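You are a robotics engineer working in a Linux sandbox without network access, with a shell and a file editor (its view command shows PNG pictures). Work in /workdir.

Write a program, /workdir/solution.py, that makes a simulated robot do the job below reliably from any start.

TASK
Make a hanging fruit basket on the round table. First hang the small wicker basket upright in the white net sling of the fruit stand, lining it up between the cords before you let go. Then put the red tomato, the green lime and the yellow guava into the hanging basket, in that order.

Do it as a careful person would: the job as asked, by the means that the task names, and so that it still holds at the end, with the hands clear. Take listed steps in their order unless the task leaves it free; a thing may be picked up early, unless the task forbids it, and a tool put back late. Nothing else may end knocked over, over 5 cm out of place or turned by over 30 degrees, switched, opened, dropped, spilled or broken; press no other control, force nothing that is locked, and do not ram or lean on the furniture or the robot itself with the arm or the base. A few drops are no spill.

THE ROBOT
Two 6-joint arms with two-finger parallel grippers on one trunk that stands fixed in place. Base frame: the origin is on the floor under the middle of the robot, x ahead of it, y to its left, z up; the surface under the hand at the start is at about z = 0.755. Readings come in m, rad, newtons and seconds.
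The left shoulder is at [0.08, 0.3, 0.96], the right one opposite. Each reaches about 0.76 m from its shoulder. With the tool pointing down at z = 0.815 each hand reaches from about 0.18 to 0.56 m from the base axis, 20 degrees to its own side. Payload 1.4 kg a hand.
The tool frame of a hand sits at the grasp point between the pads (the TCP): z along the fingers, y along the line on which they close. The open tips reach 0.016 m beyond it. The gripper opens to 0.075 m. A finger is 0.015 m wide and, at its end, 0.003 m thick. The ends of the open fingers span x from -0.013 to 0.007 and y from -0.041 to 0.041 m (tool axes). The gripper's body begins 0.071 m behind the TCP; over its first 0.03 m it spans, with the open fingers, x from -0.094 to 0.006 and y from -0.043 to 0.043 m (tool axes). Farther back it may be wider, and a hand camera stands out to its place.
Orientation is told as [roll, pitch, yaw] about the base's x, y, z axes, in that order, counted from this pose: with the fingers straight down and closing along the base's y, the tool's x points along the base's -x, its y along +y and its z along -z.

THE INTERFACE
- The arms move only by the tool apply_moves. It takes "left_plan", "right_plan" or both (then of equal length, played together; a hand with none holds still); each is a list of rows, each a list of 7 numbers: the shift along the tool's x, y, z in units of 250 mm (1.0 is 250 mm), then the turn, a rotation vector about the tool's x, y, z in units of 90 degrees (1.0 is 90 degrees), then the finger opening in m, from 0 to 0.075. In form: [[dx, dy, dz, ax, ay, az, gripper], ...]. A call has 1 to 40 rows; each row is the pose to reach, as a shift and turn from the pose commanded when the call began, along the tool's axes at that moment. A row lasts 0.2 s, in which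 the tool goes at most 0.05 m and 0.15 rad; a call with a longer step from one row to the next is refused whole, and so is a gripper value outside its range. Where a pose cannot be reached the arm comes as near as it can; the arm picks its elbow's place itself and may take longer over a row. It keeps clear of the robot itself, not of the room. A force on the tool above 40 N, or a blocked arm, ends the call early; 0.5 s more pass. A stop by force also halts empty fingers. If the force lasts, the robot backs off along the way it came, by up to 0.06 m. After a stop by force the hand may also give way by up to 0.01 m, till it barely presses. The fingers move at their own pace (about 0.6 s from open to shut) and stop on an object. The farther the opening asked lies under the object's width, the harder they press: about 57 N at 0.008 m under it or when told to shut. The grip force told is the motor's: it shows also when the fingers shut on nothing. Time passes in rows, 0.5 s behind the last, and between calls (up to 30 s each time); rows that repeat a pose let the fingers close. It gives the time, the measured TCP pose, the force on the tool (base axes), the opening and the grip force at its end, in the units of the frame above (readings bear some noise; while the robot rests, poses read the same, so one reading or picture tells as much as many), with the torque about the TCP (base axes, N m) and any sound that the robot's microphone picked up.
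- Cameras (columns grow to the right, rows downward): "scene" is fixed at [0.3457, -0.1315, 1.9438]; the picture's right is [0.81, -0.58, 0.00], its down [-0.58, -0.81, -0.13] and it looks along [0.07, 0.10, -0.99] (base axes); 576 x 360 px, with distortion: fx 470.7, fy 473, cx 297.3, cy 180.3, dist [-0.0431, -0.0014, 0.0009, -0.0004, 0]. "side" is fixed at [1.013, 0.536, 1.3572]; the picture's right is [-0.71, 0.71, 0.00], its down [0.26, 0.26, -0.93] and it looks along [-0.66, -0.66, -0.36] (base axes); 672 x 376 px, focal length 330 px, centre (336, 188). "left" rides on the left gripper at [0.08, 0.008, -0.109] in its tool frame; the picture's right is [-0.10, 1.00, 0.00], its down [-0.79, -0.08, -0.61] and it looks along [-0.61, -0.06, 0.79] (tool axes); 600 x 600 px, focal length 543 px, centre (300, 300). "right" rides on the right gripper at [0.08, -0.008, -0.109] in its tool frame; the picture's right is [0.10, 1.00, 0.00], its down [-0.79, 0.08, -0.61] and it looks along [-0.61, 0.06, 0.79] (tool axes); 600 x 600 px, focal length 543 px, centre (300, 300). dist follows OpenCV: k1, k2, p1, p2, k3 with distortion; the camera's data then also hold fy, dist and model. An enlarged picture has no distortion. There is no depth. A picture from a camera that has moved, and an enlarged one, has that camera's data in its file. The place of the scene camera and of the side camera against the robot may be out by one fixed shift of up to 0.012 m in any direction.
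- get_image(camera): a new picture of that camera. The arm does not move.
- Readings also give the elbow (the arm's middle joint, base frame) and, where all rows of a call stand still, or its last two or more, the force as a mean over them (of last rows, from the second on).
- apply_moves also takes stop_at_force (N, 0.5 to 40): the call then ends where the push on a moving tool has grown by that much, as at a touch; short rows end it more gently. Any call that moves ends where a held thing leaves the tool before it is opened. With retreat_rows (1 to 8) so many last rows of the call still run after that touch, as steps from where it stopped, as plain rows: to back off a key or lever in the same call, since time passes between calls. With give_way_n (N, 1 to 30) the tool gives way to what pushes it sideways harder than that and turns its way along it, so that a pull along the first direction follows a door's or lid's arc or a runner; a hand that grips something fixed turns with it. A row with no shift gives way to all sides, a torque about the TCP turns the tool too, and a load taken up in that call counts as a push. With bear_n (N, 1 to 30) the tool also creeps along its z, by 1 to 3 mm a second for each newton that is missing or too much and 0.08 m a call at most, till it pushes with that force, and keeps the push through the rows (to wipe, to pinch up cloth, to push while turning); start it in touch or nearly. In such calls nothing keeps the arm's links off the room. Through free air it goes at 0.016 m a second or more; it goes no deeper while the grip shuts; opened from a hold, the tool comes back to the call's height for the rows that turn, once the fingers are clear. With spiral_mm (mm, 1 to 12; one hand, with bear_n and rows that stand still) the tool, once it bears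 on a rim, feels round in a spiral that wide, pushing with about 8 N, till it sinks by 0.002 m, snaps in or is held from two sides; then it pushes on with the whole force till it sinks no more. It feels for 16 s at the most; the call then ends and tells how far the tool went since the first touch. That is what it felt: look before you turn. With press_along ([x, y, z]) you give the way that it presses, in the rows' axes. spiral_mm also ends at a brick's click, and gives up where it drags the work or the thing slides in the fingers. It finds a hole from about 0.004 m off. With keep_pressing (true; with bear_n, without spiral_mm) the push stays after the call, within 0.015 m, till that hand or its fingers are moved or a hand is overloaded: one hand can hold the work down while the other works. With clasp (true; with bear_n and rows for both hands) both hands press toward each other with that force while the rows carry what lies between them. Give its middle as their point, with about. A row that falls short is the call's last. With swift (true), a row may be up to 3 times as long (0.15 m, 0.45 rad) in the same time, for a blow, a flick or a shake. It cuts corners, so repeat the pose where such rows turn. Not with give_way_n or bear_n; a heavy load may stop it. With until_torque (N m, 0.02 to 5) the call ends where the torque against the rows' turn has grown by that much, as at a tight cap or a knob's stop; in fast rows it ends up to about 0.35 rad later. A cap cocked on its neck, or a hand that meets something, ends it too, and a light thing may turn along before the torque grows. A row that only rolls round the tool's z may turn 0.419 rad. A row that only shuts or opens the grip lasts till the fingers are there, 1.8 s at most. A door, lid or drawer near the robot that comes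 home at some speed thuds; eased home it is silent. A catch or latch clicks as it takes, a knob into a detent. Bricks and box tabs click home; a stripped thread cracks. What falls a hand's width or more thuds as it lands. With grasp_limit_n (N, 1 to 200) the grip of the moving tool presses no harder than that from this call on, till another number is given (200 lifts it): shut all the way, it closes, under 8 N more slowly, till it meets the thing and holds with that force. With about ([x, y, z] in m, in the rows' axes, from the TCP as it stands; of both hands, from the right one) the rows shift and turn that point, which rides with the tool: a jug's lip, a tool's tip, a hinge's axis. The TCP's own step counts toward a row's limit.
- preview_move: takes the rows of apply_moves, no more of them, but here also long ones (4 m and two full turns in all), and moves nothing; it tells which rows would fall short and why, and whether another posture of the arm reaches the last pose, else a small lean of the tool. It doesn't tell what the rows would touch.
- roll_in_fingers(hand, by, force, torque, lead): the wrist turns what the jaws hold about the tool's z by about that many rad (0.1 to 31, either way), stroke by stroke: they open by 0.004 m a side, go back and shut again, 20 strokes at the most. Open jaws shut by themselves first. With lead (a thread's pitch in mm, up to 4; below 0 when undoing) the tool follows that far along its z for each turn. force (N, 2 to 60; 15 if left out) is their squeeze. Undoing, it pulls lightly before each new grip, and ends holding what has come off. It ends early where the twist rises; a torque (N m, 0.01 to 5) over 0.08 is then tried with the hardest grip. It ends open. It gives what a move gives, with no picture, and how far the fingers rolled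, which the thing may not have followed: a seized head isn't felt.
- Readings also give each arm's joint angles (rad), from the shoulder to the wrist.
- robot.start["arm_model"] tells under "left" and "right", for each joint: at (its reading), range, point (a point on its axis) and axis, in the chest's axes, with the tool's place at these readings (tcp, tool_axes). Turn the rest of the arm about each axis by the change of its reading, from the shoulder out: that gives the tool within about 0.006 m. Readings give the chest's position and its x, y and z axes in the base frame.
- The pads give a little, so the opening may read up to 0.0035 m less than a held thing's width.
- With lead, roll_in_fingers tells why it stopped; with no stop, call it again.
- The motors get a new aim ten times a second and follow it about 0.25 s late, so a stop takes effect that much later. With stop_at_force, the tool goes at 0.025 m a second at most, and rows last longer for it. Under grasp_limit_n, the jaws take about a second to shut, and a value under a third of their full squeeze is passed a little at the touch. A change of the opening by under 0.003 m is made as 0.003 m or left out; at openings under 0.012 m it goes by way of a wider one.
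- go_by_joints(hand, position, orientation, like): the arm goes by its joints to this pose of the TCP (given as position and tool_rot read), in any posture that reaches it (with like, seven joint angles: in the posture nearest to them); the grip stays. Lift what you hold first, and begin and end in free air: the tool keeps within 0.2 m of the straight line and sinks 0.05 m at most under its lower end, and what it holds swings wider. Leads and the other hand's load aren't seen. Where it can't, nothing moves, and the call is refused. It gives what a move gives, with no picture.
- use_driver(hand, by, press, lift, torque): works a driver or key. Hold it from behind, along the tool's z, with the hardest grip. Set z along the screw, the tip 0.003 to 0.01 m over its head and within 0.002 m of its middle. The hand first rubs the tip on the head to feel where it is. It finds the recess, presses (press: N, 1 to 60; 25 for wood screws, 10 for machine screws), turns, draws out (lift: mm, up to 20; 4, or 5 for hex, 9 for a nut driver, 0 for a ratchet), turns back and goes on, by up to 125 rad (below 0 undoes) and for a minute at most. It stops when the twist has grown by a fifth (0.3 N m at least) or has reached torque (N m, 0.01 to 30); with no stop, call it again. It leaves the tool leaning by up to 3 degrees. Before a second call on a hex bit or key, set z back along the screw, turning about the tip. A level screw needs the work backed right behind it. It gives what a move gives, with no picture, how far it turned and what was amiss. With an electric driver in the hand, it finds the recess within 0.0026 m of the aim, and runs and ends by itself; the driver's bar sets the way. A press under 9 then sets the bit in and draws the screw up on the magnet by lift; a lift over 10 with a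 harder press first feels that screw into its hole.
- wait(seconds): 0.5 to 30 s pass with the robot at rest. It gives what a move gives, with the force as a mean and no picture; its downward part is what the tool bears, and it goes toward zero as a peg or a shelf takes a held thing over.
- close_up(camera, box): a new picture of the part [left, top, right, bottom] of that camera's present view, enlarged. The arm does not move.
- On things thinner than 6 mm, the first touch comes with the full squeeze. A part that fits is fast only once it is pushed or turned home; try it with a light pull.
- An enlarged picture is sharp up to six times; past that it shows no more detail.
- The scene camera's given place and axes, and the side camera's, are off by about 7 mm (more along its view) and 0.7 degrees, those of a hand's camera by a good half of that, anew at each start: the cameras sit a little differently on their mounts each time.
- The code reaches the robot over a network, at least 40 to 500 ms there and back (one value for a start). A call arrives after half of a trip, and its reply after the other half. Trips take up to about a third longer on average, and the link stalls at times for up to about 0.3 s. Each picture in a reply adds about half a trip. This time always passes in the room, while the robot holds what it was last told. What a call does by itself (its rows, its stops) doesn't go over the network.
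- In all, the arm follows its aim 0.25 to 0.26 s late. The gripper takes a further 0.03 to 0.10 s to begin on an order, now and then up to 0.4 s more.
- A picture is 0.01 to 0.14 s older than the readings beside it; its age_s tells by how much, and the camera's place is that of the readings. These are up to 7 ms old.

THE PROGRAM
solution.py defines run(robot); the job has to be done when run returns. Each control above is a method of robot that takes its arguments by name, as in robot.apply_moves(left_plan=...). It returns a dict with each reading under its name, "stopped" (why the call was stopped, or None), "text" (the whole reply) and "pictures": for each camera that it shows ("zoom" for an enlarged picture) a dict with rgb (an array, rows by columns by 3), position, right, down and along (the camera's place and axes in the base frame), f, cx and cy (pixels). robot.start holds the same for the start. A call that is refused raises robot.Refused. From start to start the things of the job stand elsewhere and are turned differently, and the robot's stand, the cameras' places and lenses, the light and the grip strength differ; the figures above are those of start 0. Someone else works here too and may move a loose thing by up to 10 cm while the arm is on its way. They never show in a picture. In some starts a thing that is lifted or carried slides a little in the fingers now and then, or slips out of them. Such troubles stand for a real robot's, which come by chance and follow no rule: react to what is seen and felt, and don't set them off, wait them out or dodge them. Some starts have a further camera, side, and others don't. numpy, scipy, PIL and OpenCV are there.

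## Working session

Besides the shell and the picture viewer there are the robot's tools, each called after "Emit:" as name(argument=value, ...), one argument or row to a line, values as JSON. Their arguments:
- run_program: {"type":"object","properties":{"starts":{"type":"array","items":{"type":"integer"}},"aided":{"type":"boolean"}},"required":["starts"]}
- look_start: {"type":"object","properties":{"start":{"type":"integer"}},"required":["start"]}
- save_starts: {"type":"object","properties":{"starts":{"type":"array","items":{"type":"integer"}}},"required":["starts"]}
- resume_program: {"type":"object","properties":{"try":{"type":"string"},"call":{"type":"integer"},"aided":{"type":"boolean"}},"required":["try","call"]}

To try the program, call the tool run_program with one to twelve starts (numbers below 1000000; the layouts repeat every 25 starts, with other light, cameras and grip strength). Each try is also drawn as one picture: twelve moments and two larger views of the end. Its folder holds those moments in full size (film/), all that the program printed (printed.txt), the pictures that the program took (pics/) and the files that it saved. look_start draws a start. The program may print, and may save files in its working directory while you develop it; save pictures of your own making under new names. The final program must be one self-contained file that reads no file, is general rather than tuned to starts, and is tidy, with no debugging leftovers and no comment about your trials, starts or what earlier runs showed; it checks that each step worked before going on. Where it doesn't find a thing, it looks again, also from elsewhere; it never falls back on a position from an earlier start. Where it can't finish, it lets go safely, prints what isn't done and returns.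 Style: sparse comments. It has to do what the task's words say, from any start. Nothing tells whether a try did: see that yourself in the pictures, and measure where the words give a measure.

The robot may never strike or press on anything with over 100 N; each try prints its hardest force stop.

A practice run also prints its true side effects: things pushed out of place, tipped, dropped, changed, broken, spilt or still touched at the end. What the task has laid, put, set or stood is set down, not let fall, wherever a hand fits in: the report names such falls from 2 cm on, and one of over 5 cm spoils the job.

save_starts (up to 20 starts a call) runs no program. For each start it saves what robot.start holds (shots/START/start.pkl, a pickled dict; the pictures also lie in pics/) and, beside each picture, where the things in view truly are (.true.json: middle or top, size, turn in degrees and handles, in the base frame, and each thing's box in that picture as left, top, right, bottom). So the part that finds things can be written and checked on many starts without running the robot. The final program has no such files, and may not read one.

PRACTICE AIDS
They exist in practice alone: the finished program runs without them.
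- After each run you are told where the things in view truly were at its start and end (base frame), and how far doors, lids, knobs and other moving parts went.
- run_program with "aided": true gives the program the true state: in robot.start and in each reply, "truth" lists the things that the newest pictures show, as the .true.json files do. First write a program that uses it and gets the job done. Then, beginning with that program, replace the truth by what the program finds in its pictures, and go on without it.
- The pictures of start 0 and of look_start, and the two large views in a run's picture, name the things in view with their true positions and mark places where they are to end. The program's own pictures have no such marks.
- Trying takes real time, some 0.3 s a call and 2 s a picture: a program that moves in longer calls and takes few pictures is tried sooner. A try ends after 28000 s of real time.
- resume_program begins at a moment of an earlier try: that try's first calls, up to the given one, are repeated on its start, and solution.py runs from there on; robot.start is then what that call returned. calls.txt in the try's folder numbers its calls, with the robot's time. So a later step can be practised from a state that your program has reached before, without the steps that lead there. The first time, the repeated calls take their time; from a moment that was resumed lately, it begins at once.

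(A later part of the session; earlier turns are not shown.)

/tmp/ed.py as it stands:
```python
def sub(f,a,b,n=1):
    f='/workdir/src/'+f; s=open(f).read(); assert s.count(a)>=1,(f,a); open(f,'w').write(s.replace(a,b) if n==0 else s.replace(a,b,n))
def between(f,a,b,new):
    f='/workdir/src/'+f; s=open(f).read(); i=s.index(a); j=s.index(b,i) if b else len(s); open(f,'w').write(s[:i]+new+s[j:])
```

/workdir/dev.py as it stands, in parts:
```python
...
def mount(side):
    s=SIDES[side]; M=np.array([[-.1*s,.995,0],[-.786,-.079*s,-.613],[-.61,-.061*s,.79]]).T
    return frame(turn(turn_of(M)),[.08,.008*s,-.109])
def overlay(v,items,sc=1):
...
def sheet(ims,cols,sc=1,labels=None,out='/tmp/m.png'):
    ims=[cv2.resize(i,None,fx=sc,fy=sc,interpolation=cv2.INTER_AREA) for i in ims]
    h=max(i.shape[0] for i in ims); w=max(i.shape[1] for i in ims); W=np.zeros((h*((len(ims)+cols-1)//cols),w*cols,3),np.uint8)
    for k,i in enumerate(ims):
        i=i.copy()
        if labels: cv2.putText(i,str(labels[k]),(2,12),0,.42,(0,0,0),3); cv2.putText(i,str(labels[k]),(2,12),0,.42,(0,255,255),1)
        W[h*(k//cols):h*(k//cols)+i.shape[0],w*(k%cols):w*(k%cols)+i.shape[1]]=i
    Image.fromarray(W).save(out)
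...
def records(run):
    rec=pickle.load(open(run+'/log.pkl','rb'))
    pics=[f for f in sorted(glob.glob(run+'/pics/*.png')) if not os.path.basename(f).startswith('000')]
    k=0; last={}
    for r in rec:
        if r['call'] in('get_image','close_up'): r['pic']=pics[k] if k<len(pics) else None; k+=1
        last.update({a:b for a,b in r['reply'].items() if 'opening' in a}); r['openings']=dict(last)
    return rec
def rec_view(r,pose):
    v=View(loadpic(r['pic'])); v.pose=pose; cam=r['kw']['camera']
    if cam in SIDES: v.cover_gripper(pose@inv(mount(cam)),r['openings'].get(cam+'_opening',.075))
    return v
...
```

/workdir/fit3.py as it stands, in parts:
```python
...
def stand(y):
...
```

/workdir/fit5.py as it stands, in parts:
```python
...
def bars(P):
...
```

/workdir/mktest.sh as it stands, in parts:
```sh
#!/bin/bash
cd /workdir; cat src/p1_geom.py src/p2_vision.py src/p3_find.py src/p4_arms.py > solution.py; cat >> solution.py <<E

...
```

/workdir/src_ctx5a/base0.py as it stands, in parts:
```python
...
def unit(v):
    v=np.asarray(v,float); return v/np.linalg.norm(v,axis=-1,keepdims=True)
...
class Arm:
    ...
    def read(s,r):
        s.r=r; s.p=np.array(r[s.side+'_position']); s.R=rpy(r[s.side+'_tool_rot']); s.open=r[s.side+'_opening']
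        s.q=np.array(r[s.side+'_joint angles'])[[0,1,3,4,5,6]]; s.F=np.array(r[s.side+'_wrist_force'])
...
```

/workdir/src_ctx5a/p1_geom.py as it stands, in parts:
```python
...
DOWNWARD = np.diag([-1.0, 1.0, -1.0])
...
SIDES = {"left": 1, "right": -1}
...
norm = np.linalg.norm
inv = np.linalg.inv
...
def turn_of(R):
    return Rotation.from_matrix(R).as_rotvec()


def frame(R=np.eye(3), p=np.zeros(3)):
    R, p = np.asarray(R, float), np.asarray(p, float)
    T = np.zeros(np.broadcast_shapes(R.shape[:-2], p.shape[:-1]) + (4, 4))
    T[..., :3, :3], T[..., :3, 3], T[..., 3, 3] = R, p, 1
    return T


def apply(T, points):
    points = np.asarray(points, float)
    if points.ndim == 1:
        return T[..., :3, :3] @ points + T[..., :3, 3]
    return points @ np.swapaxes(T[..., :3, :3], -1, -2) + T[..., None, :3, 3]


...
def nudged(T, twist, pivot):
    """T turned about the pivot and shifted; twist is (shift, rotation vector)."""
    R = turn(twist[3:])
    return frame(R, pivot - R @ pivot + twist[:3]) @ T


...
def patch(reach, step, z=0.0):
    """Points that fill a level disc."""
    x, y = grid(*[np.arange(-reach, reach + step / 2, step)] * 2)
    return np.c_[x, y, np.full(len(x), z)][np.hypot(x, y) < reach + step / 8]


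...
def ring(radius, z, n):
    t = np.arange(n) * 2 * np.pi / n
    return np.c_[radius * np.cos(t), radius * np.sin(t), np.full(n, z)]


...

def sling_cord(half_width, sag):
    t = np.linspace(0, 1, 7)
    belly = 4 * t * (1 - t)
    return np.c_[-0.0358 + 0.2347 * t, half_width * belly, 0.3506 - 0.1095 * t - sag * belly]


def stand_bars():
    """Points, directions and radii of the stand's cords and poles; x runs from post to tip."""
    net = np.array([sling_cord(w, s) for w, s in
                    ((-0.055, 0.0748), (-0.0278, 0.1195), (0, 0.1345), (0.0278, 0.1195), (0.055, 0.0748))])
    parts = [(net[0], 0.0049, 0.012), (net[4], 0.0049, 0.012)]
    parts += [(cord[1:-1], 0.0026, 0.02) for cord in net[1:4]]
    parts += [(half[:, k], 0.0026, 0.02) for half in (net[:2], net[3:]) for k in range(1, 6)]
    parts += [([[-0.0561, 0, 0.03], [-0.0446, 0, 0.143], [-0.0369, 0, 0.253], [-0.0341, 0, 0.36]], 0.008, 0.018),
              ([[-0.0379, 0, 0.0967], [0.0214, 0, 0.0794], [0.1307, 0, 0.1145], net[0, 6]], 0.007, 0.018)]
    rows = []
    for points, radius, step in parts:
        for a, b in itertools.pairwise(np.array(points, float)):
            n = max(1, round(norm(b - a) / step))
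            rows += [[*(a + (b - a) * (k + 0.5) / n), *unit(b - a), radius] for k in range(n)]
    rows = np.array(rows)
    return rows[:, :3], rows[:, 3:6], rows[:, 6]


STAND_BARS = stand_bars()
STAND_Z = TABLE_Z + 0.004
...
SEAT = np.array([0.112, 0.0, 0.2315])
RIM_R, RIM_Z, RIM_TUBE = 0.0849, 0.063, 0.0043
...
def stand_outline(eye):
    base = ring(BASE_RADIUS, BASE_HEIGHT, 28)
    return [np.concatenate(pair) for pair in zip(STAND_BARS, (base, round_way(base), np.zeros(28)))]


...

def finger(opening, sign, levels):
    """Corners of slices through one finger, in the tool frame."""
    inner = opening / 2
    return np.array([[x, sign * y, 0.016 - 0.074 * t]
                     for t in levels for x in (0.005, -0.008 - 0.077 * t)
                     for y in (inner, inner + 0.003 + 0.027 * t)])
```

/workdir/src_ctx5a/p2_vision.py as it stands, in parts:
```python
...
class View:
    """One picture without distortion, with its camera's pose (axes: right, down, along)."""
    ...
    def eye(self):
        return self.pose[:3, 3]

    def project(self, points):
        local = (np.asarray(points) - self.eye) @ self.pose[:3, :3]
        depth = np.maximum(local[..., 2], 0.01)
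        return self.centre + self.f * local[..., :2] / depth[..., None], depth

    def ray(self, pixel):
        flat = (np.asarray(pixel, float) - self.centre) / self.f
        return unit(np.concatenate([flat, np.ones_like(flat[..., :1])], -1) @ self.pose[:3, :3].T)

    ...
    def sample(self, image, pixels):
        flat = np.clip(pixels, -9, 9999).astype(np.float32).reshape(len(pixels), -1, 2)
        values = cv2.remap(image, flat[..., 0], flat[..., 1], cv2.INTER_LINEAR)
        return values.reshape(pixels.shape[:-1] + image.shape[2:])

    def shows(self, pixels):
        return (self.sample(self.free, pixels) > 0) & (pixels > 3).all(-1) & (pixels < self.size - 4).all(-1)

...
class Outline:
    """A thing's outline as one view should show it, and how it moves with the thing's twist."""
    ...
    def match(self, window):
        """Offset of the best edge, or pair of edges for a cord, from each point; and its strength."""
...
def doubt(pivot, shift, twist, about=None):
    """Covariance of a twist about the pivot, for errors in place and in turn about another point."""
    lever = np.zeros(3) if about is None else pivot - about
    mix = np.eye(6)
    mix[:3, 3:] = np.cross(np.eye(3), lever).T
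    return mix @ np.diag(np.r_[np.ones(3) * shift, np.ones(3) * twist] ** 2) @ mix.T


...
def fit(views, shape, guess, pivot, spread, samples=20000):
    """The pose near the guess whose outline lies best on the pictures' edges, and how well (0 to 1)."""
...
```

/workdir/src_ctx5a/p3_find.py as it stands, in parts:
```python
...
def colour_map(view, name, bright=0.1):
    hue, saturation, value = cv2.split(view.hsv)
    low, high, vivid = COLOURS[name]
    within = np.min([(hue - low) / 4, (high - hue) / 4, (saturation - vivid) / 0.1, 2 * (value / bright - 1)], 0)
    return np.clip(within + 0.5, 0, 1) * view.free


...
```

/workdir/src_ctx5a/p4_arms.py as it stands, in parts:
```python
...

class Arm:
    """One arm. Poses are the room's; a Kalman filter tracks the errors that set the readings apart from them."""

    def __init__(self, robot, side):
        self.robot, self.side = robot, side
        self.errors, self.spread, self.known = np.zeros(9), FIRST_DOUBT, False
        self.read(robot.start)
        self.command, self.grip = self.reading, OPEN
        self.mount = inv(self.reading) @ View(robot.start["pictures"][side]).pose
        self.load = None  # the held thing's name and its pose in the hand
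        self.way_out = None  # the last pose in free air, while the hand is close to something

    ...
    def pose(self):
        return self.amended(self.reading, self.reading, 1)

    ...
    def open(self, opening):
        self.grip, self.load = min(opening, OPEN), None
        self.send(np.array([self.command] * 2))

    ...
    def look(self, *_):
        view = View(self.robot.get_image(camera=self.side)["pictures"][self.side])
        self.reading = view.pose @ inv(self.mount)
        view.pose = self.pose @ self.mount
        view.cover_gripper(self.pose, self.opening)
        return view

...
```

View /tmp/m.png

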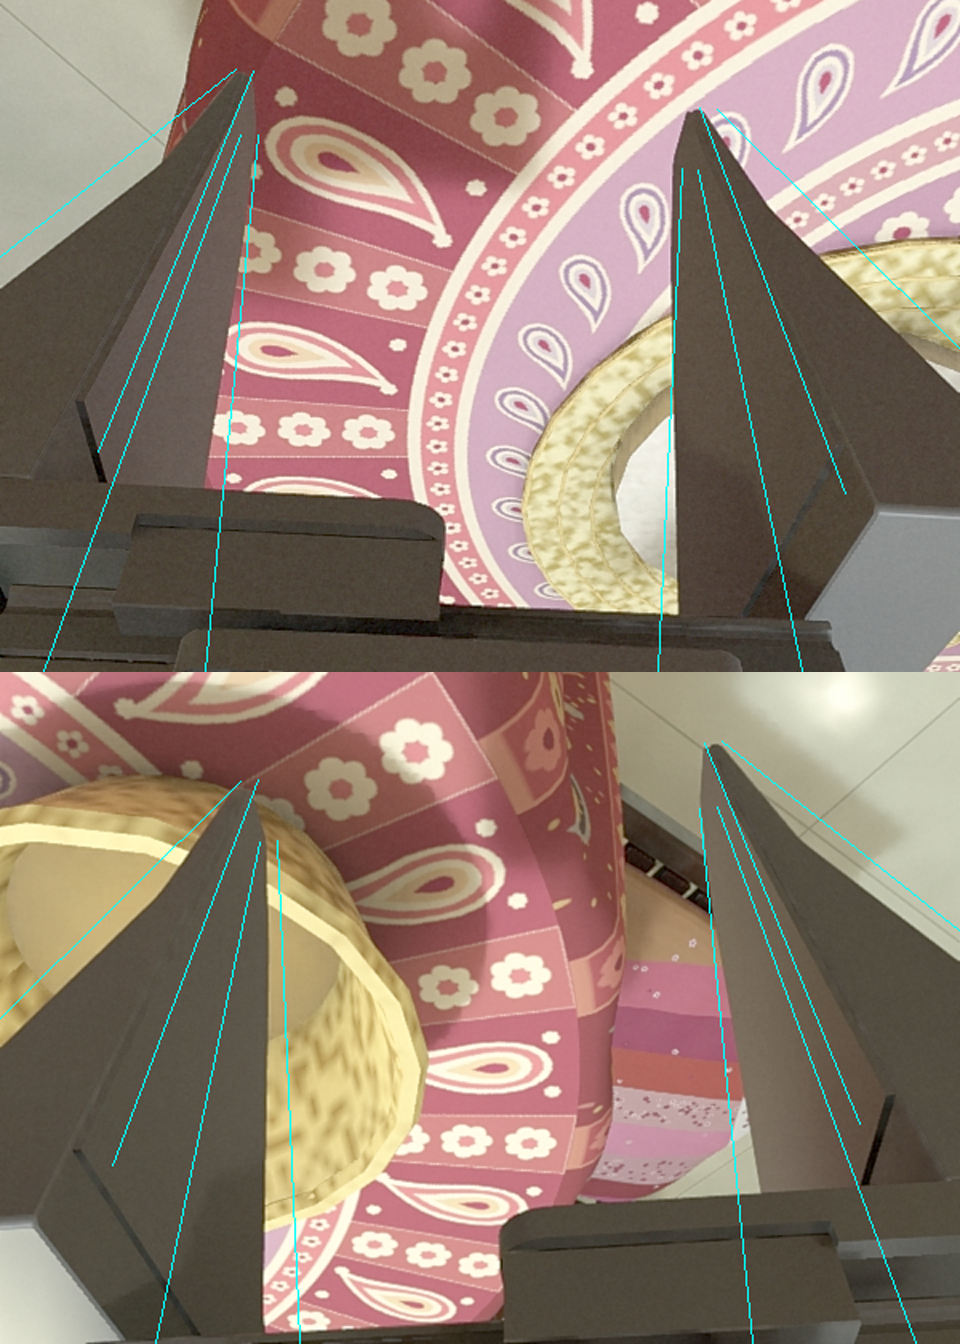

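```bash
cd /workdir && cat > fingerfit.py <<'E'
exec(open('dev.py').read())
def rd(p,side): return frame(Rotation.from_euler("xyz", p[side+"_tool_rot"]).as_matrix() @ DOWNWARD, p[side+"_position"])
data=[]
for s in range(40):
    st=pickle.load(open(f'shots/{s}/start.pkl','rb'))
    for side in SIDES:
        v=View(st['pictures'][side]); v.pose=inv(rd(st,side))@v.pose; data.append((s,side,v))
v=data[5][2]
def onplane(px,ax,val):
    r=v.ray(px); return v.eye+r*(val-v.eye[ax])/r[ax]
V0=np.array([onplane(p,1,.0375) for p in ((423,530),(420,367),(422,283),(430,250.6))]+[onplane(p,0,.005) for p in ((439,250),(484,314),(599,427))])
print(V0)
N=[14,8,4,1,8,14]
def make(Vs):
    def shape(eye):
        P=[];D=[]
        for sg in (1,-1):
            W=Vs*[1,sg,1]
            for a,b,n in zip(W[:-1],W[1:],N):
                P+=[a+(b-a)*(k+.5)/n for k in range(n)]; D+=[unit(b-a)]*n
        return np.array(P),np.array(D),np.zeros(len(P))
    return shape
def spread(v):
    S=doubt(np.zeros(3),0.004,0.007,v.eye); S[:3,:3]+=0.009**2*np.outer(v.pose[:3,2],v.pose[:3,2]); return S
Vs=V0.copy(); poses=[None]*80
for it in range(4):
    shape=make(Vs); obs=[]; Q=[]
    for k,(s,side,v) in enumerate(data):
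        if it in (0,2):
            p,q=fit([v],shape,np.eye(4),np.zeros(3),spread(v)); 
        else: p=poses[k]
        p,q=fit([v],shape,p,np.zeros(3),spread(v)/9,3000); poses[k]=p; Q.append(q); v._edges={}
        o=Outline(v,shape,p,np.zeros(3)); off,stg=o.match(5); obs.append((o.pixels+off[:,None]*o.across,o.across,stg))
    print(it,np.percentile(Q,[0,5,50,100]))
    # bundle
    def res(x):
        W=x[:21].reshape(7,3); P=make(W)(None)[0]; out=[((W-V0)/.004).ravel(),(W[:4,1]-.0375)/.0003]
        for k,(s,side,v) in enumerate(data):
            tw=x[21+6*k:27+6*k]; px=v.project(apply(nudged(np.eye(4),tw,np.zeros(3)),P))[0]; t,ac,stg=obs[k]
            e=((px-t)*ac).sum(1); out.append(stg*np.sign(e)*np.sqrt(np.log1p(e**2))*(Q[k]>.25)); out.append(L[k]@tw)
        return np.concatenate(out)
    L=[np.linalg.cholesky(inv(spread(v))).T for _,_,v in data]
    x0=np.r_[Vs.ravel(),np.concatenate([np.r_[p[:3,3],turn_of(p[:3,:3])] for p in poses])]
    from scipy.sparse import lil_matrix
    m=len(res(x0)); S=lil_matrix((m,len(x0)),dtype=int); S[:,:21]=1; n=2*sum(N)+6
    for k in range(80): S[25+k*n:25+(k+1)*n,21+6*k:27+6*k]=1
    r=least_squares(res,x0,jac_sparsity=S,x_scale='jac',max_nfev=40,diff_step=None); Vs=r.x[:21].reshape(7,3); tw=r.x[21:].reshape(-1,6)
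    poses=[nudged(np.eye(4),t,np.zeros(3)) for t in tw]
    E=np.array([np.r_[((inv(p)@v.pose)[:3,3]-v.eye)@v.pose[:3,:3]*1e3,np.degrees(turn_of(p[:3,:3])@v.pose[:3,:3])] for p,(_,_,v) in zip(poses,data)])
    print(Vs*1e3,'\nmean',E.mean(0),'std',E.std(0),flush=True)
pickle.dump((Vs,poses,Q,E),open('/tmp/fing.pkl','wb'))
ks=np.argsort(Q)[:12]
sheet([overlay(data[k][2],[(make(Vs),poses[k],(0,255,255))])[160:] for k in ks],4,.53,[f'{data[k][0]} {data[k][1]} {Q[k]:.2f}' for k in ks])
E
time python fingerfit.py
```

```text
[[-0.0501  0.0375 -0.0345]
 [-0.0262  0.0375  0.0013]
 [-0.0098  0.0375  0.0195]
 [ 0.0008  0.0375  0.0206]
 [ 0.005   0.0377  0.0144]
 [ 0.005   0.0428 -0.0123]
 [ 0.005   0.056  -0.044 ]]
0 [0.4316 0.4721 0.5266 0.6632]
[[-48.5507  38.6909 -36.995 ]
 [-19.2084  37.2278  -1.1383]
 [ -4.9958  36.9514  14.3177]
 [  3.968   37.4039  15.6827]
 [  6.3396  39.1768  15.7574]
 [  6.8694  44.0002 -13.217 ]
 [  7.8404  56.4568 -45.537 ]] 
mean [-0.1197  0.0888  1.9935 -0.0042 -0.0022 -0.0399] std [2.1727 2.6389 5.3085 0.1857 0.1417 0.2089]
1 [0.5335 0.5558 0.6208 0.7491]
[[-43.9223  38.6331 -30.8369]
 [-17.506   37.1586   0.6138]
 [ -5.0731  37.1098  14.4662]
 [  3.6102  37.3403  15.3231]
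 [  6.0072  39.4152  16.2423]
 [  6.5494  44.2756 -12.957 ]
 [  7.4935  56.1166 -43.7678]] 
mean [-0.1293  0.2086  1.5722 -0.0004 -0.0058 -0.0393] std [2.1926 2.6437 5.3413 0.1865 0.1406 0.2111]
2 [0.537  0.567  0.6272 0.7656]
[[-43.9248  38.6316 -30.8602]
 [-17.28    37.125    0.7809]
 [ -5.0216  37.1461  14.5909]
 [  3.0624  37.3267  15.2718]
 [  5.9747  39.3372  16.8445]
 [  6.54    44.2841 -12.9374]
 [  7.5177  56.5152 -44.7671]] 
mean [-0.1221  0.2044  1.571  -0.0004 -0.0035 -0.0416] std [2.2023 2.6447 5.3457 0.186  0.1404 0.2108]
3 [0.5383 0.5693 0.6248 0.7609]
[[-43.3922  38.6134 -30.4652]
 [-17.1104  37.1238   0.7126]
 [ -4.9065  37.1532  14.4604]
 [  1.0091  37.3028  15.0173]
 [  5.9721  39.0903  18.4415]
 [  6.6436  44.3004 -13.1265]
 [  7.5573  56.0474 -43.6272]] 
mean [-0.125   0.2158  1.3834 -0.0002 -0.0046 -0.0411] std [2.2059 2.6521 5.3421 0.1813 0.1368 0.2089]
real	2m57.320s
user	3m54.989s
sys	0m6.201s
```

View /tmp/m.png

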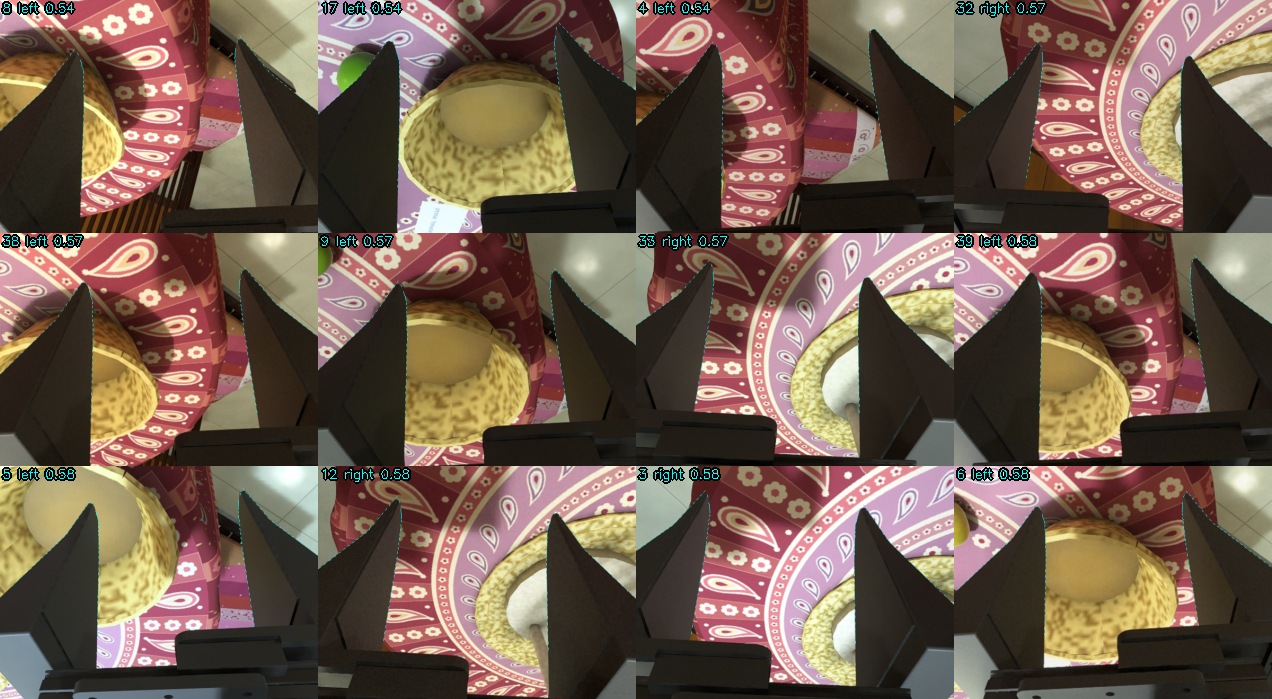

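```bash
cd /workdir && python - <<'E'
exec(open('/tmp/ed.py').read())
sub('p1_geom.py','''def finger(opening, sign, levels):''','''def finger_outline(eye):
    """The edges of the open fingers that their own camera sees, in the tool frame."""
    inner = [[-0.0434, 0.0386, -0.0305], [-0.0171, 0.0371, 0.0007], [-0.0049, 0.0372, 0.0145]]
    outer = [[0.006, 0.0391, 0.0184], [0.0066, 0.0443, -0.0131], [0.0076, 0.056, -0.0436]]
    return bars([(np.multiply(edge, [1, sign, 1]), 0.0, 0.003) for edge in (inner, outer) for sign in (1, -1)])


def finger(opening, sign, levels):''')
between('p1_geom.py','    rows = []\n    for points, radius, step in parts:','STAND_BARS = stand_bars()','    return bars(parts)\n\n\n')
sub('p1_geom.py','''def sling_cord(half_width, sag):''','''def bars(parts):
    """Points, directions and radii along bent bars, each given as corners, radius and spacing."""
    rows = []
    for corners, radius, step in parts:
        for a, b in itertools.pairwise(np.array(corners, float)):
            n = max(1, round(norm(b - a) / step))
            rows += [[*(a + (b - a) * (k + 0.5) / n), *unit(b - a), radius] for k in range(n)]
    rows = np.array(rows)
    return rows[:, :3], rows[:, 3:6], rows[:, 6]


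def sling_cord(half_width, sag):''')
sub('p1_geom.py','''"""Points, directions and radii of the stand's cords and poles; x runs from post to tip."""''','''"""The stand's cords and poles; x runs from post to tip."""''')
sub('p4_arms.py','''        self.mount = inv(self.reading) @ View(robot.start["pictures"][side]).pose
''','''        view = View(robot.start["pictures"][side])
        view.pose = self.told_mount = inv(self.reading) @ view.pose
        self.mount = true_mount(view)
''')
sub('p4_arms.py','view.pose @ inv(self.mount)','view.pose @ inv(self.told_mount)')
sub('p4_arms.py','''class Arm:
''','''def true_mount(view):
    """Where a hand's camera sits, by the open fingers in its picture; the view's pose is in the tool frame."""
    tool, pivot, along = np.eye(4), np.zeros(3), view.pose[:3, 2]
    spread = doubt(pivot, 0.003, 0.005, view.eye)
    spread[:3, :3] += 0.008 ** 2 * np.outer(along, along)
    for _ in range(2):
        tool, quality = fit([view], finger_outline, tool, pivot, spread)
    return inv(tool) @ view.pose if quality > 0.35 else view.pose


class Arm:
''')
E
cat > /tmp/a.py <<'E'
exec(open('dev.py').read())
Vs,poses,Q,E=pickle.load(open('/tmp/fing.pkl','rb'))
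print([(k//2,k%2,E[k,:3].round(0).tolist()) for k in np.argsort(-norm(E[:,:3],axis=1))[:6]])
class R: pass
D=[];t=time.time()
for s in range(40):
    R.start=pickle.load(open(f'shots/{s}/start.pkl','rb'))
    for k,side in enumerate(SIDES):
        a=Arm(R,side); D.append((a.mount[:3,3]-a.told_mount[:3,3])@a.told_mount[:3,:3]*1e3-E[2*s+k,:3])
print(np.mean(D,0),np.std(D,0),np.abs(D).max(0),(time.time()-t)/80)
E
python -c "import sys; sys.path.insert(0,'.'); exec(open('/tmp/a.py').read())"
```

```text
[(np.int64(29), np.int64(1), [-3.0, 2.0, 17.0]), (np.int64(4), np.int64(1), [2.0, 3.0, 13.0]), (np.int64(17), np.int64(0), [1.0, 1.0, 13.0]), (np.int64(35), np.int64(0), [-0.0, 1.0, 13.0]), (np.int64(8), np.int64(0), [1.0, -3.0, 10.0]), (np.int64(29), np.int64(0), [-1.0, 6.0, 7.0])]
[-0.0135  0.0008  0.0395] [0.1823 0.1035 0.0488] [0.5003 0.4956 0.1574] 0.584210267663002
```

```bash
cd /workdir && cat > /tmp/b.py <<'E'
exec(open('dev.py').read())
inside=np.vstack([ring(r,RIM_Z,n) for r,n in ((.02,8),(.04,16),(.06,24),(.075,32))])
wall=np.vstack([ring(r,z,40) for r,z in ((.068,.015),(.073,.03),(.078,.045),(.083,.06))])
for run in sorted(glob.glob('runs/01[689]*')):
    if not os.path.exists(run+'/log.pkl'): continue
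    rec=records(run); out=[]
    for i,r in enumerate(rec):
        fs=[f for f in r.get('fits',[]) if f[0]=='basket_outline' and 'sling_views' in r['stack']]
        if not fs or 'take_stock' not in r['stack']: continue
        _,vp,guess,pivot,spread,(seen,q)=max(fs,key=lambda f:f[5][1]); n=len(vp); vals=[]
        for rr,p in zip(rec[i-n+1:i+1],vp):
            v=rec_view(rr,p); px=v.project(apply(seen,wall))[0]; sh=v.shows(px[:,None])[:,0]
            vals.append('%s%.2f'%(rr['kw']['camera'][:2],v.sample(colour_map(v,'basket'),px[:,None])[sh].mean()))
        out.append(f"q{q:.2f} "+' '.join(vals))
    print(run[5:],' | '.join(out[:4]))
E
python -c "import sys; sys.path.insert(0,'.'); exec(open('/tmp/b.py').read())"
```

```text
016_start1 q0.32 sc0.76 si0.96 ri0.91 | q0.31 sc0.89 si0.95 ri0.94 | q0.33 sc0.78 si0.94 ri0.94 | q0.33 sc0.79 si0.92 ri0.95
016_start11 q0.31 sc0.81 si0.95 le0.91 | q0.34 sc0.78 si0.96 ri0.75 | q0.34 sc0.73 si0.94 ri0.81 | q0.35 sc0.72 si0.90 ri0.90
016_start19 q0.37 sc0.82 si0.99 ri0.87 | q0.37 sc0.68 si0.99 ri0.88 | q0.35 sc0.69 si0.99 ri0.81 | q0.39 sc0.68 si0.99 ri0.90
016_start8 q0.33 sc0.74 si0.92 ri0.84 | q0.36 sc0.74 si0.89 ri0.82 | q0.37 sc0.75 si0.89 ri0.77 | q0.36 sc0.72 si0.88 ri0.77
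018_start10 q0.34 sc0.91 si0.88 ri0.78 | q0.34 sc0.90 si0.85 ri0.80 | q0.32 sc0.86 si0.84 ri0.79 | q0.33 sc0.81 si0.83 ri0.84
018_start11 
018_start19 q0.38 sc0.70 si0.99 ri0.95 | q0.37 sc0.75 si0.99 ri0.88 | q0.37 sc0.70 si0.95 ri0.86 | q0.39 sc0.70 si0.93 ri0.86
018_start5 q0.31 sc0.65 si0.64 ri0.70 | q0.30 sc0.64 si0.65 ri0.70 | q0.30 sc0.63 si0.63 ri0.72 | q0.32 sc0.63 si0.61 ri0.72
019_start22 q0.28 sc0.36 si0.74 ri0.37 | q0.27 sc0.36 si0.72 ri0.36 | q0.28 sc0.35 si0.72 ri0.33 | q0.28 sc0.35 si0.74 ri0.39
019_start29 q0.35 sc0.51 si0.92 ri0.90 | q0.32 sc0.54 si0.93 ri0.89 | q0.36 sc0.49 si0.88 ri0.93 | q0.36 sc0.44 si0.85 ri0.93
019_start36 q0.34 sc0.97 si0.82 ri0.72 | q0.33 sc0.94 si0.81 ri0.74 | q0.36 sc0.94 si0.80 ri0.72 | q0.36 sc0.91 si0.77 ri0.75
019_start6 q0.36 sc0.79 si0.87 ri0.80 | q0.36 sc0.82 si0.91 ri0.83 | q0.35 sc0.81 si0.88 ri0.80 | q0.34 sc0.82 si0.90 ri0.80
```

```bash
cd /workdir && cat > /tmp/b.py <<'E'
exec(open('dev.py').read())
def net(view,stand):
    o=Outline(view,stand_outline,stand,stand[:3,3]); off,st=o.match(3); P=stand_outline(None)[0]
    hit=st*np.exp(-(off/1.5)**2)
    under=(norm(P[:,:2]-SEAT[:2],axis=1)<.05)&(P[:,2]>.2); rest=(norm(P[:,:2]-SEAT[:2],axis=1)>.095)&(P[:,2]>.2)
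    return hit[under].mean(),hit[rest].mean(),under.sum()
for run in sorted(glob.glob('runs/01[2-9]*')):
    if not os.path.exists(run+'/log.pkl'): continue
    try: rec=records(run)
    except Exception: continue
    out=[]
    for i,r in enumerate(rec):
        fs=[f for f in r.get('fits',[]) if f[0]=='stand_outline']
        if not fs or not ('sling_views' in r['stack'] or i==0): continue
        _,vp,guess,pivot,spread,(seen,q)=fs[0]; n=len(vp)
        if 'held_offset' in r['stack']: continue
        rr=rec[i-n+1]
        if rr['kw'].get('camera')!='scene': continue
        a,b,c=net(rec_view(rr,vp[0]),seen); bt=r['truth'].get('basket'); there=bt and bt['centre'][2]>.95 and abs(bt['centre'][1]-seen[1,3])<.15
        out.append(f"{'B' if there else 'e'} {a:.2f}/{b:.2f}")
    print(run[5:],c,' | '.join(out[:7]))
E
python -c "import sys; sys.path.insert(0,'.'); exec(open('/tmp/b.py').read())"
```

```text
012_start0 10 e 0.31/0.30
015_start0 10 e 0.31/0.30 | B 0.10/0.27 | B 0.09/0.28 | B 0.09/0.28 | B 0.09/0.29 | B 0.09/0.29 | B 0.09/0.28
015_start1 10 e 0.30/0.33 | B 0.11/0.23 | B 0.13/0.23 | B 0.12/0.23 | B 0.12/0.23 | B 0.16/0.24 | B 0.16/0.23
015_start2 10 e 0.22/0.31 | B 0.06/0.22 | B 0.14/0.22 | B 0.22/0.22 | B 0.19/0.22 | B 0.24/0.25 | B 0.19/0.23
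015_start3 10 e 0.30/0.35 | B 0.11/0.26 | B 0.09/0.25 | B 0.10/0.27 | B 0.10/0.27 | B 0.09/0.28 | B 0.09/0.27
016_start1 10 e 0.39/0.38 | B 0.14/0.39 | B 0.13/0.40 | B 0.17/0.40 | B 0.14/0.40
016_start11 10 e 0.37/0.36 | B 0.11/0.28 | B 0.19/0.28 | B 0.13/0.30 | B 0.15/0.30
016_start19 10 e 0.41/0.33 | B 0.10/0.28 | B 0.06/0.29 | B 0.05/0.29 | B 0.05/0.29 | B 0.07/0.30 | B 0.07/0.28
016_start8 10 e 0.40/0.37 | B 0.11/0.31 | B 0.09/0.32 | B 0.11/0.31 | B 0.14/0.31
018_start10 10 e 0.32/0.34 | e 0.40/0.24 | B 0.08/0.26 | B 0.15/0.27 | B 0.16/0.28 | B 0.14/0.29
018_start11 10 e 0.37/0.36 | e 0.41/0.32 | e 0.41/0.32 | e 0.42/0.32 | e 0.42/0.32 | e 0.41/0.32 | e 0.42/0.32
018_start19 10 e 0.41/0.33 | e 0.48/0.29 | B 0.09/0.26 | B 0.08/0.27 | B 0.09/0.28 | B 0.10/0.28
018_start5 10 e 0.19/0.30 | e 0.18/0.28 | B 0.11/0.28 | B 0.09/0.28 | B 0.12/0.30 | B 0.13/0.29
019_start22 10 e 0.37/0.33 | e 0.38/0.32 | e 0.37/0.31 | e 0.37/0.31 | e 0.37/0.31 | e 0.37/0.32 | e 0.37/0.31
019_start29 10 e 0.34/0.36 | e 0.30/0.32 | B 0.12/0.29 | B 0.12/0.30 | B 0.12/0.29 | B 0.13/0.30
019_start36 10 e 0.18/0.39 | e 0.26/0.34 | B 0.12/0.36 | B 0.05/0.36 | B 0.12/0.36 | B 0.14/0.36
019_start6 10 e 0.37/0.35 | e 0.34/0.29 | B 0.14/0.29 | B 0.17/0.29 | B 0.21/0.29 | B 0.20/0.31
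```

```bash
cd /workdir && cat > /tmp/b.py <<'E'
exec(open('dev.py').read())
def looks(view,stand):
    return view.sample(view.rgb,view.project(apply(stand,SEAT+patch(.06,.003)))[0][:,None])[:,0]
for run in sorted(glob.glob('runs/01[2-9]*')):
    if not os.path.exists(run+'/log.pkl'): continue
    try: rec=records(run)
    except Exception: continue
    out=[];first=None
    for i,r in enumerate(rec):
        fs=[f for f in r.get('fits',[]) if f[0]=='stand_outline']
        if not fs or not ('sling_views' in r['stack'] or i==0): continue
        _,vp,guess,pivot,spread,(seen,q)=max(fs,key=lambda f:f[5][1]); n=len(vp)
        if 'held_offset' in r['stack']: continue
        rr=rec[i-n+1]
        if rr['kw'].get('camera')!='scene': continue
        x=looks(rec_view(rr,vp[0]),seen); x=(x-x.mean(0)).ravel()
        if first is None: first=x; continue
        bt=r['truth'].get('basket'); there=bt and bt['centre'][2]>.95 and abs(bt['centre'][1]-seen[1,3])<.15
        out.append(f"{'B' if there else 'e'} {unit(x)@unit(first):.2f}")
    print(run[5:],' | '.join(out[:7]))
E
python -c "import sys; sys.path.insert(0,'.'); exec(open('/tmp/b.py').read())"
```

```text
012_start0 
015_start0 B 0.40 | B 0.40 | B 0.40 | B 0.40 | B 0.40 | B 0.40 | B 0.31
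015_start1 B 0.35 | B 0.45 | B 0.45 | B 0.45 | B 0.45 | B 0.45 | B 0.44
015_start2 B 0.37 | B 0.37 | B 0.13 | B 0.13 | B 0.13 | B 0.13 | B 0.13
015_start3 B 0.38 | B 0.42 | B 0.43 | B 0.42 | B 0.43 | B 0.43 | B 0.43
016_start1 B 0.38 | B 0.42 | B 0.29 | B 0.25
016_start11 B 0.37 | B 0.34 | B 0.35 | B 0.26
016_start19 B 0.43 | B 0.42 | B 0.42 | B 0.42 | B 0.42 | B 0.42 | B 0.42
016_start8 B 0.26 | B 0.26 | B 0.24 | B 0.15
018_start10 e 0.95 | B 0.35 | B 0.36 | B 0.37 | B 0.29
018_start11 e 0.96 | e 0.96 | e 0.95 | e 0.96 | e 0.95 | e 0.95 | e 0.95
018_start19 e 0.96 | B 0.44 | B 0.41 | B 0.33 | B 0.16
018_start5 e 0.98 | B 0.86 | B 0.85 | B 0.84 | B 0.83
019_start22 e 0.96 | e 0.96 | e 0.96 | e 0.96 | e 0.96 | e 0.96 | e 0.96
019_start29 e 0.96 | B 0.38 | B 0.35 | B 0.30 | B 0.22
019_start36 e 0.97 | B 0.36 | B 0.33 | B 0.31 | B 0.13
019_start6 e 0.95 | B 0.34 | B 0.26 | B 0.30 | B 0.18
```

```bash
cd /workdir && python - <<'E'
s=open('/tmp/b.py').read()
s=s.replace("x=(x-x.mean(0)).ravel()","pic=rr['pic']").replace("{unit(x)@unit(first):.2f}","{np.mean(norm(x-first,axis=1)>35):.2f}").replace("for run in sorted","ims=[]\nfor run in sorted").replace("    print(run[5:]","    if run[5:] in ('018_start5','019_start29','019_start22'): ims.append(np.array(Image.open(pic).convert('RGB')))\n    print(run[5:]")
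open('/tmp/b.py','w').write(s+"sheet(ims,3,.7)\n")
E
python -c "import sys; sys.path.insert(0,'.'); exec(open('/tmp/b.py').read())"
```

```text
012_start0 
015_start0 B 0.85 | B 0.85 | B 0.85 | B 0.85 | B 0.85 | B 0.85 | B 0.91
015_start1 B 0.88 | B 0.95 | B 0.95 | B 0.95 | B 0.95 | B 0.95 | B 0.95
015_start2 B 0.89 | B 0.91 | B 0.94 | B 0.95 | B 0.94 | B 0.94 | B 0.94
015_start3 B 0.86 | B 0.94 | B 0.94 | B 0.94 | B 0.94 | B 0.94 | B 0.94
016_start1 B 0.88 | B 0.94 | B 0.95 | B 0.99
016_start11 B 0.87 | B 0.96 | B 0.96 | B 0.96
016_start19 B 0.89 | B 0.93 | B 0.94 | B 0.94 | B 0.93 | B 0.94 | B 0.94
016_start8 B 0.99 | B 0.99 | B 0.99 | B 0.99
018_start10 e 0.07 | B 0.89 | B 0.93 | B 0.94 | B 0.98
018_start11 e 0.14 | e 0.15 | e 0.15 | e 0.15 | e 0.14 | e 0.15 | e 0.15
018_start19 e 0.07 | B 0.90 | B 0.95 | B 0.95 | B 0.99
018_start5 e 0.12 | B 0.68 | B 0.70 | B 0.71 | B 0.74
019_start22 e 0.05 | e 0.05 | e 0.05 | e 0.05 | e 0.05 | e 0.06 | e 0.05
019_start29 e 0.12 | B 0.91 | B 0.95 | B 0.98 | B 0.98
019_start36 e 0.04 | B 0.91 | B 0.95 | B 0.96 | B 0.99
019_start6 e 0.51 | B 0.87 | B 0.91 | B 0.92 | B 0.98
```

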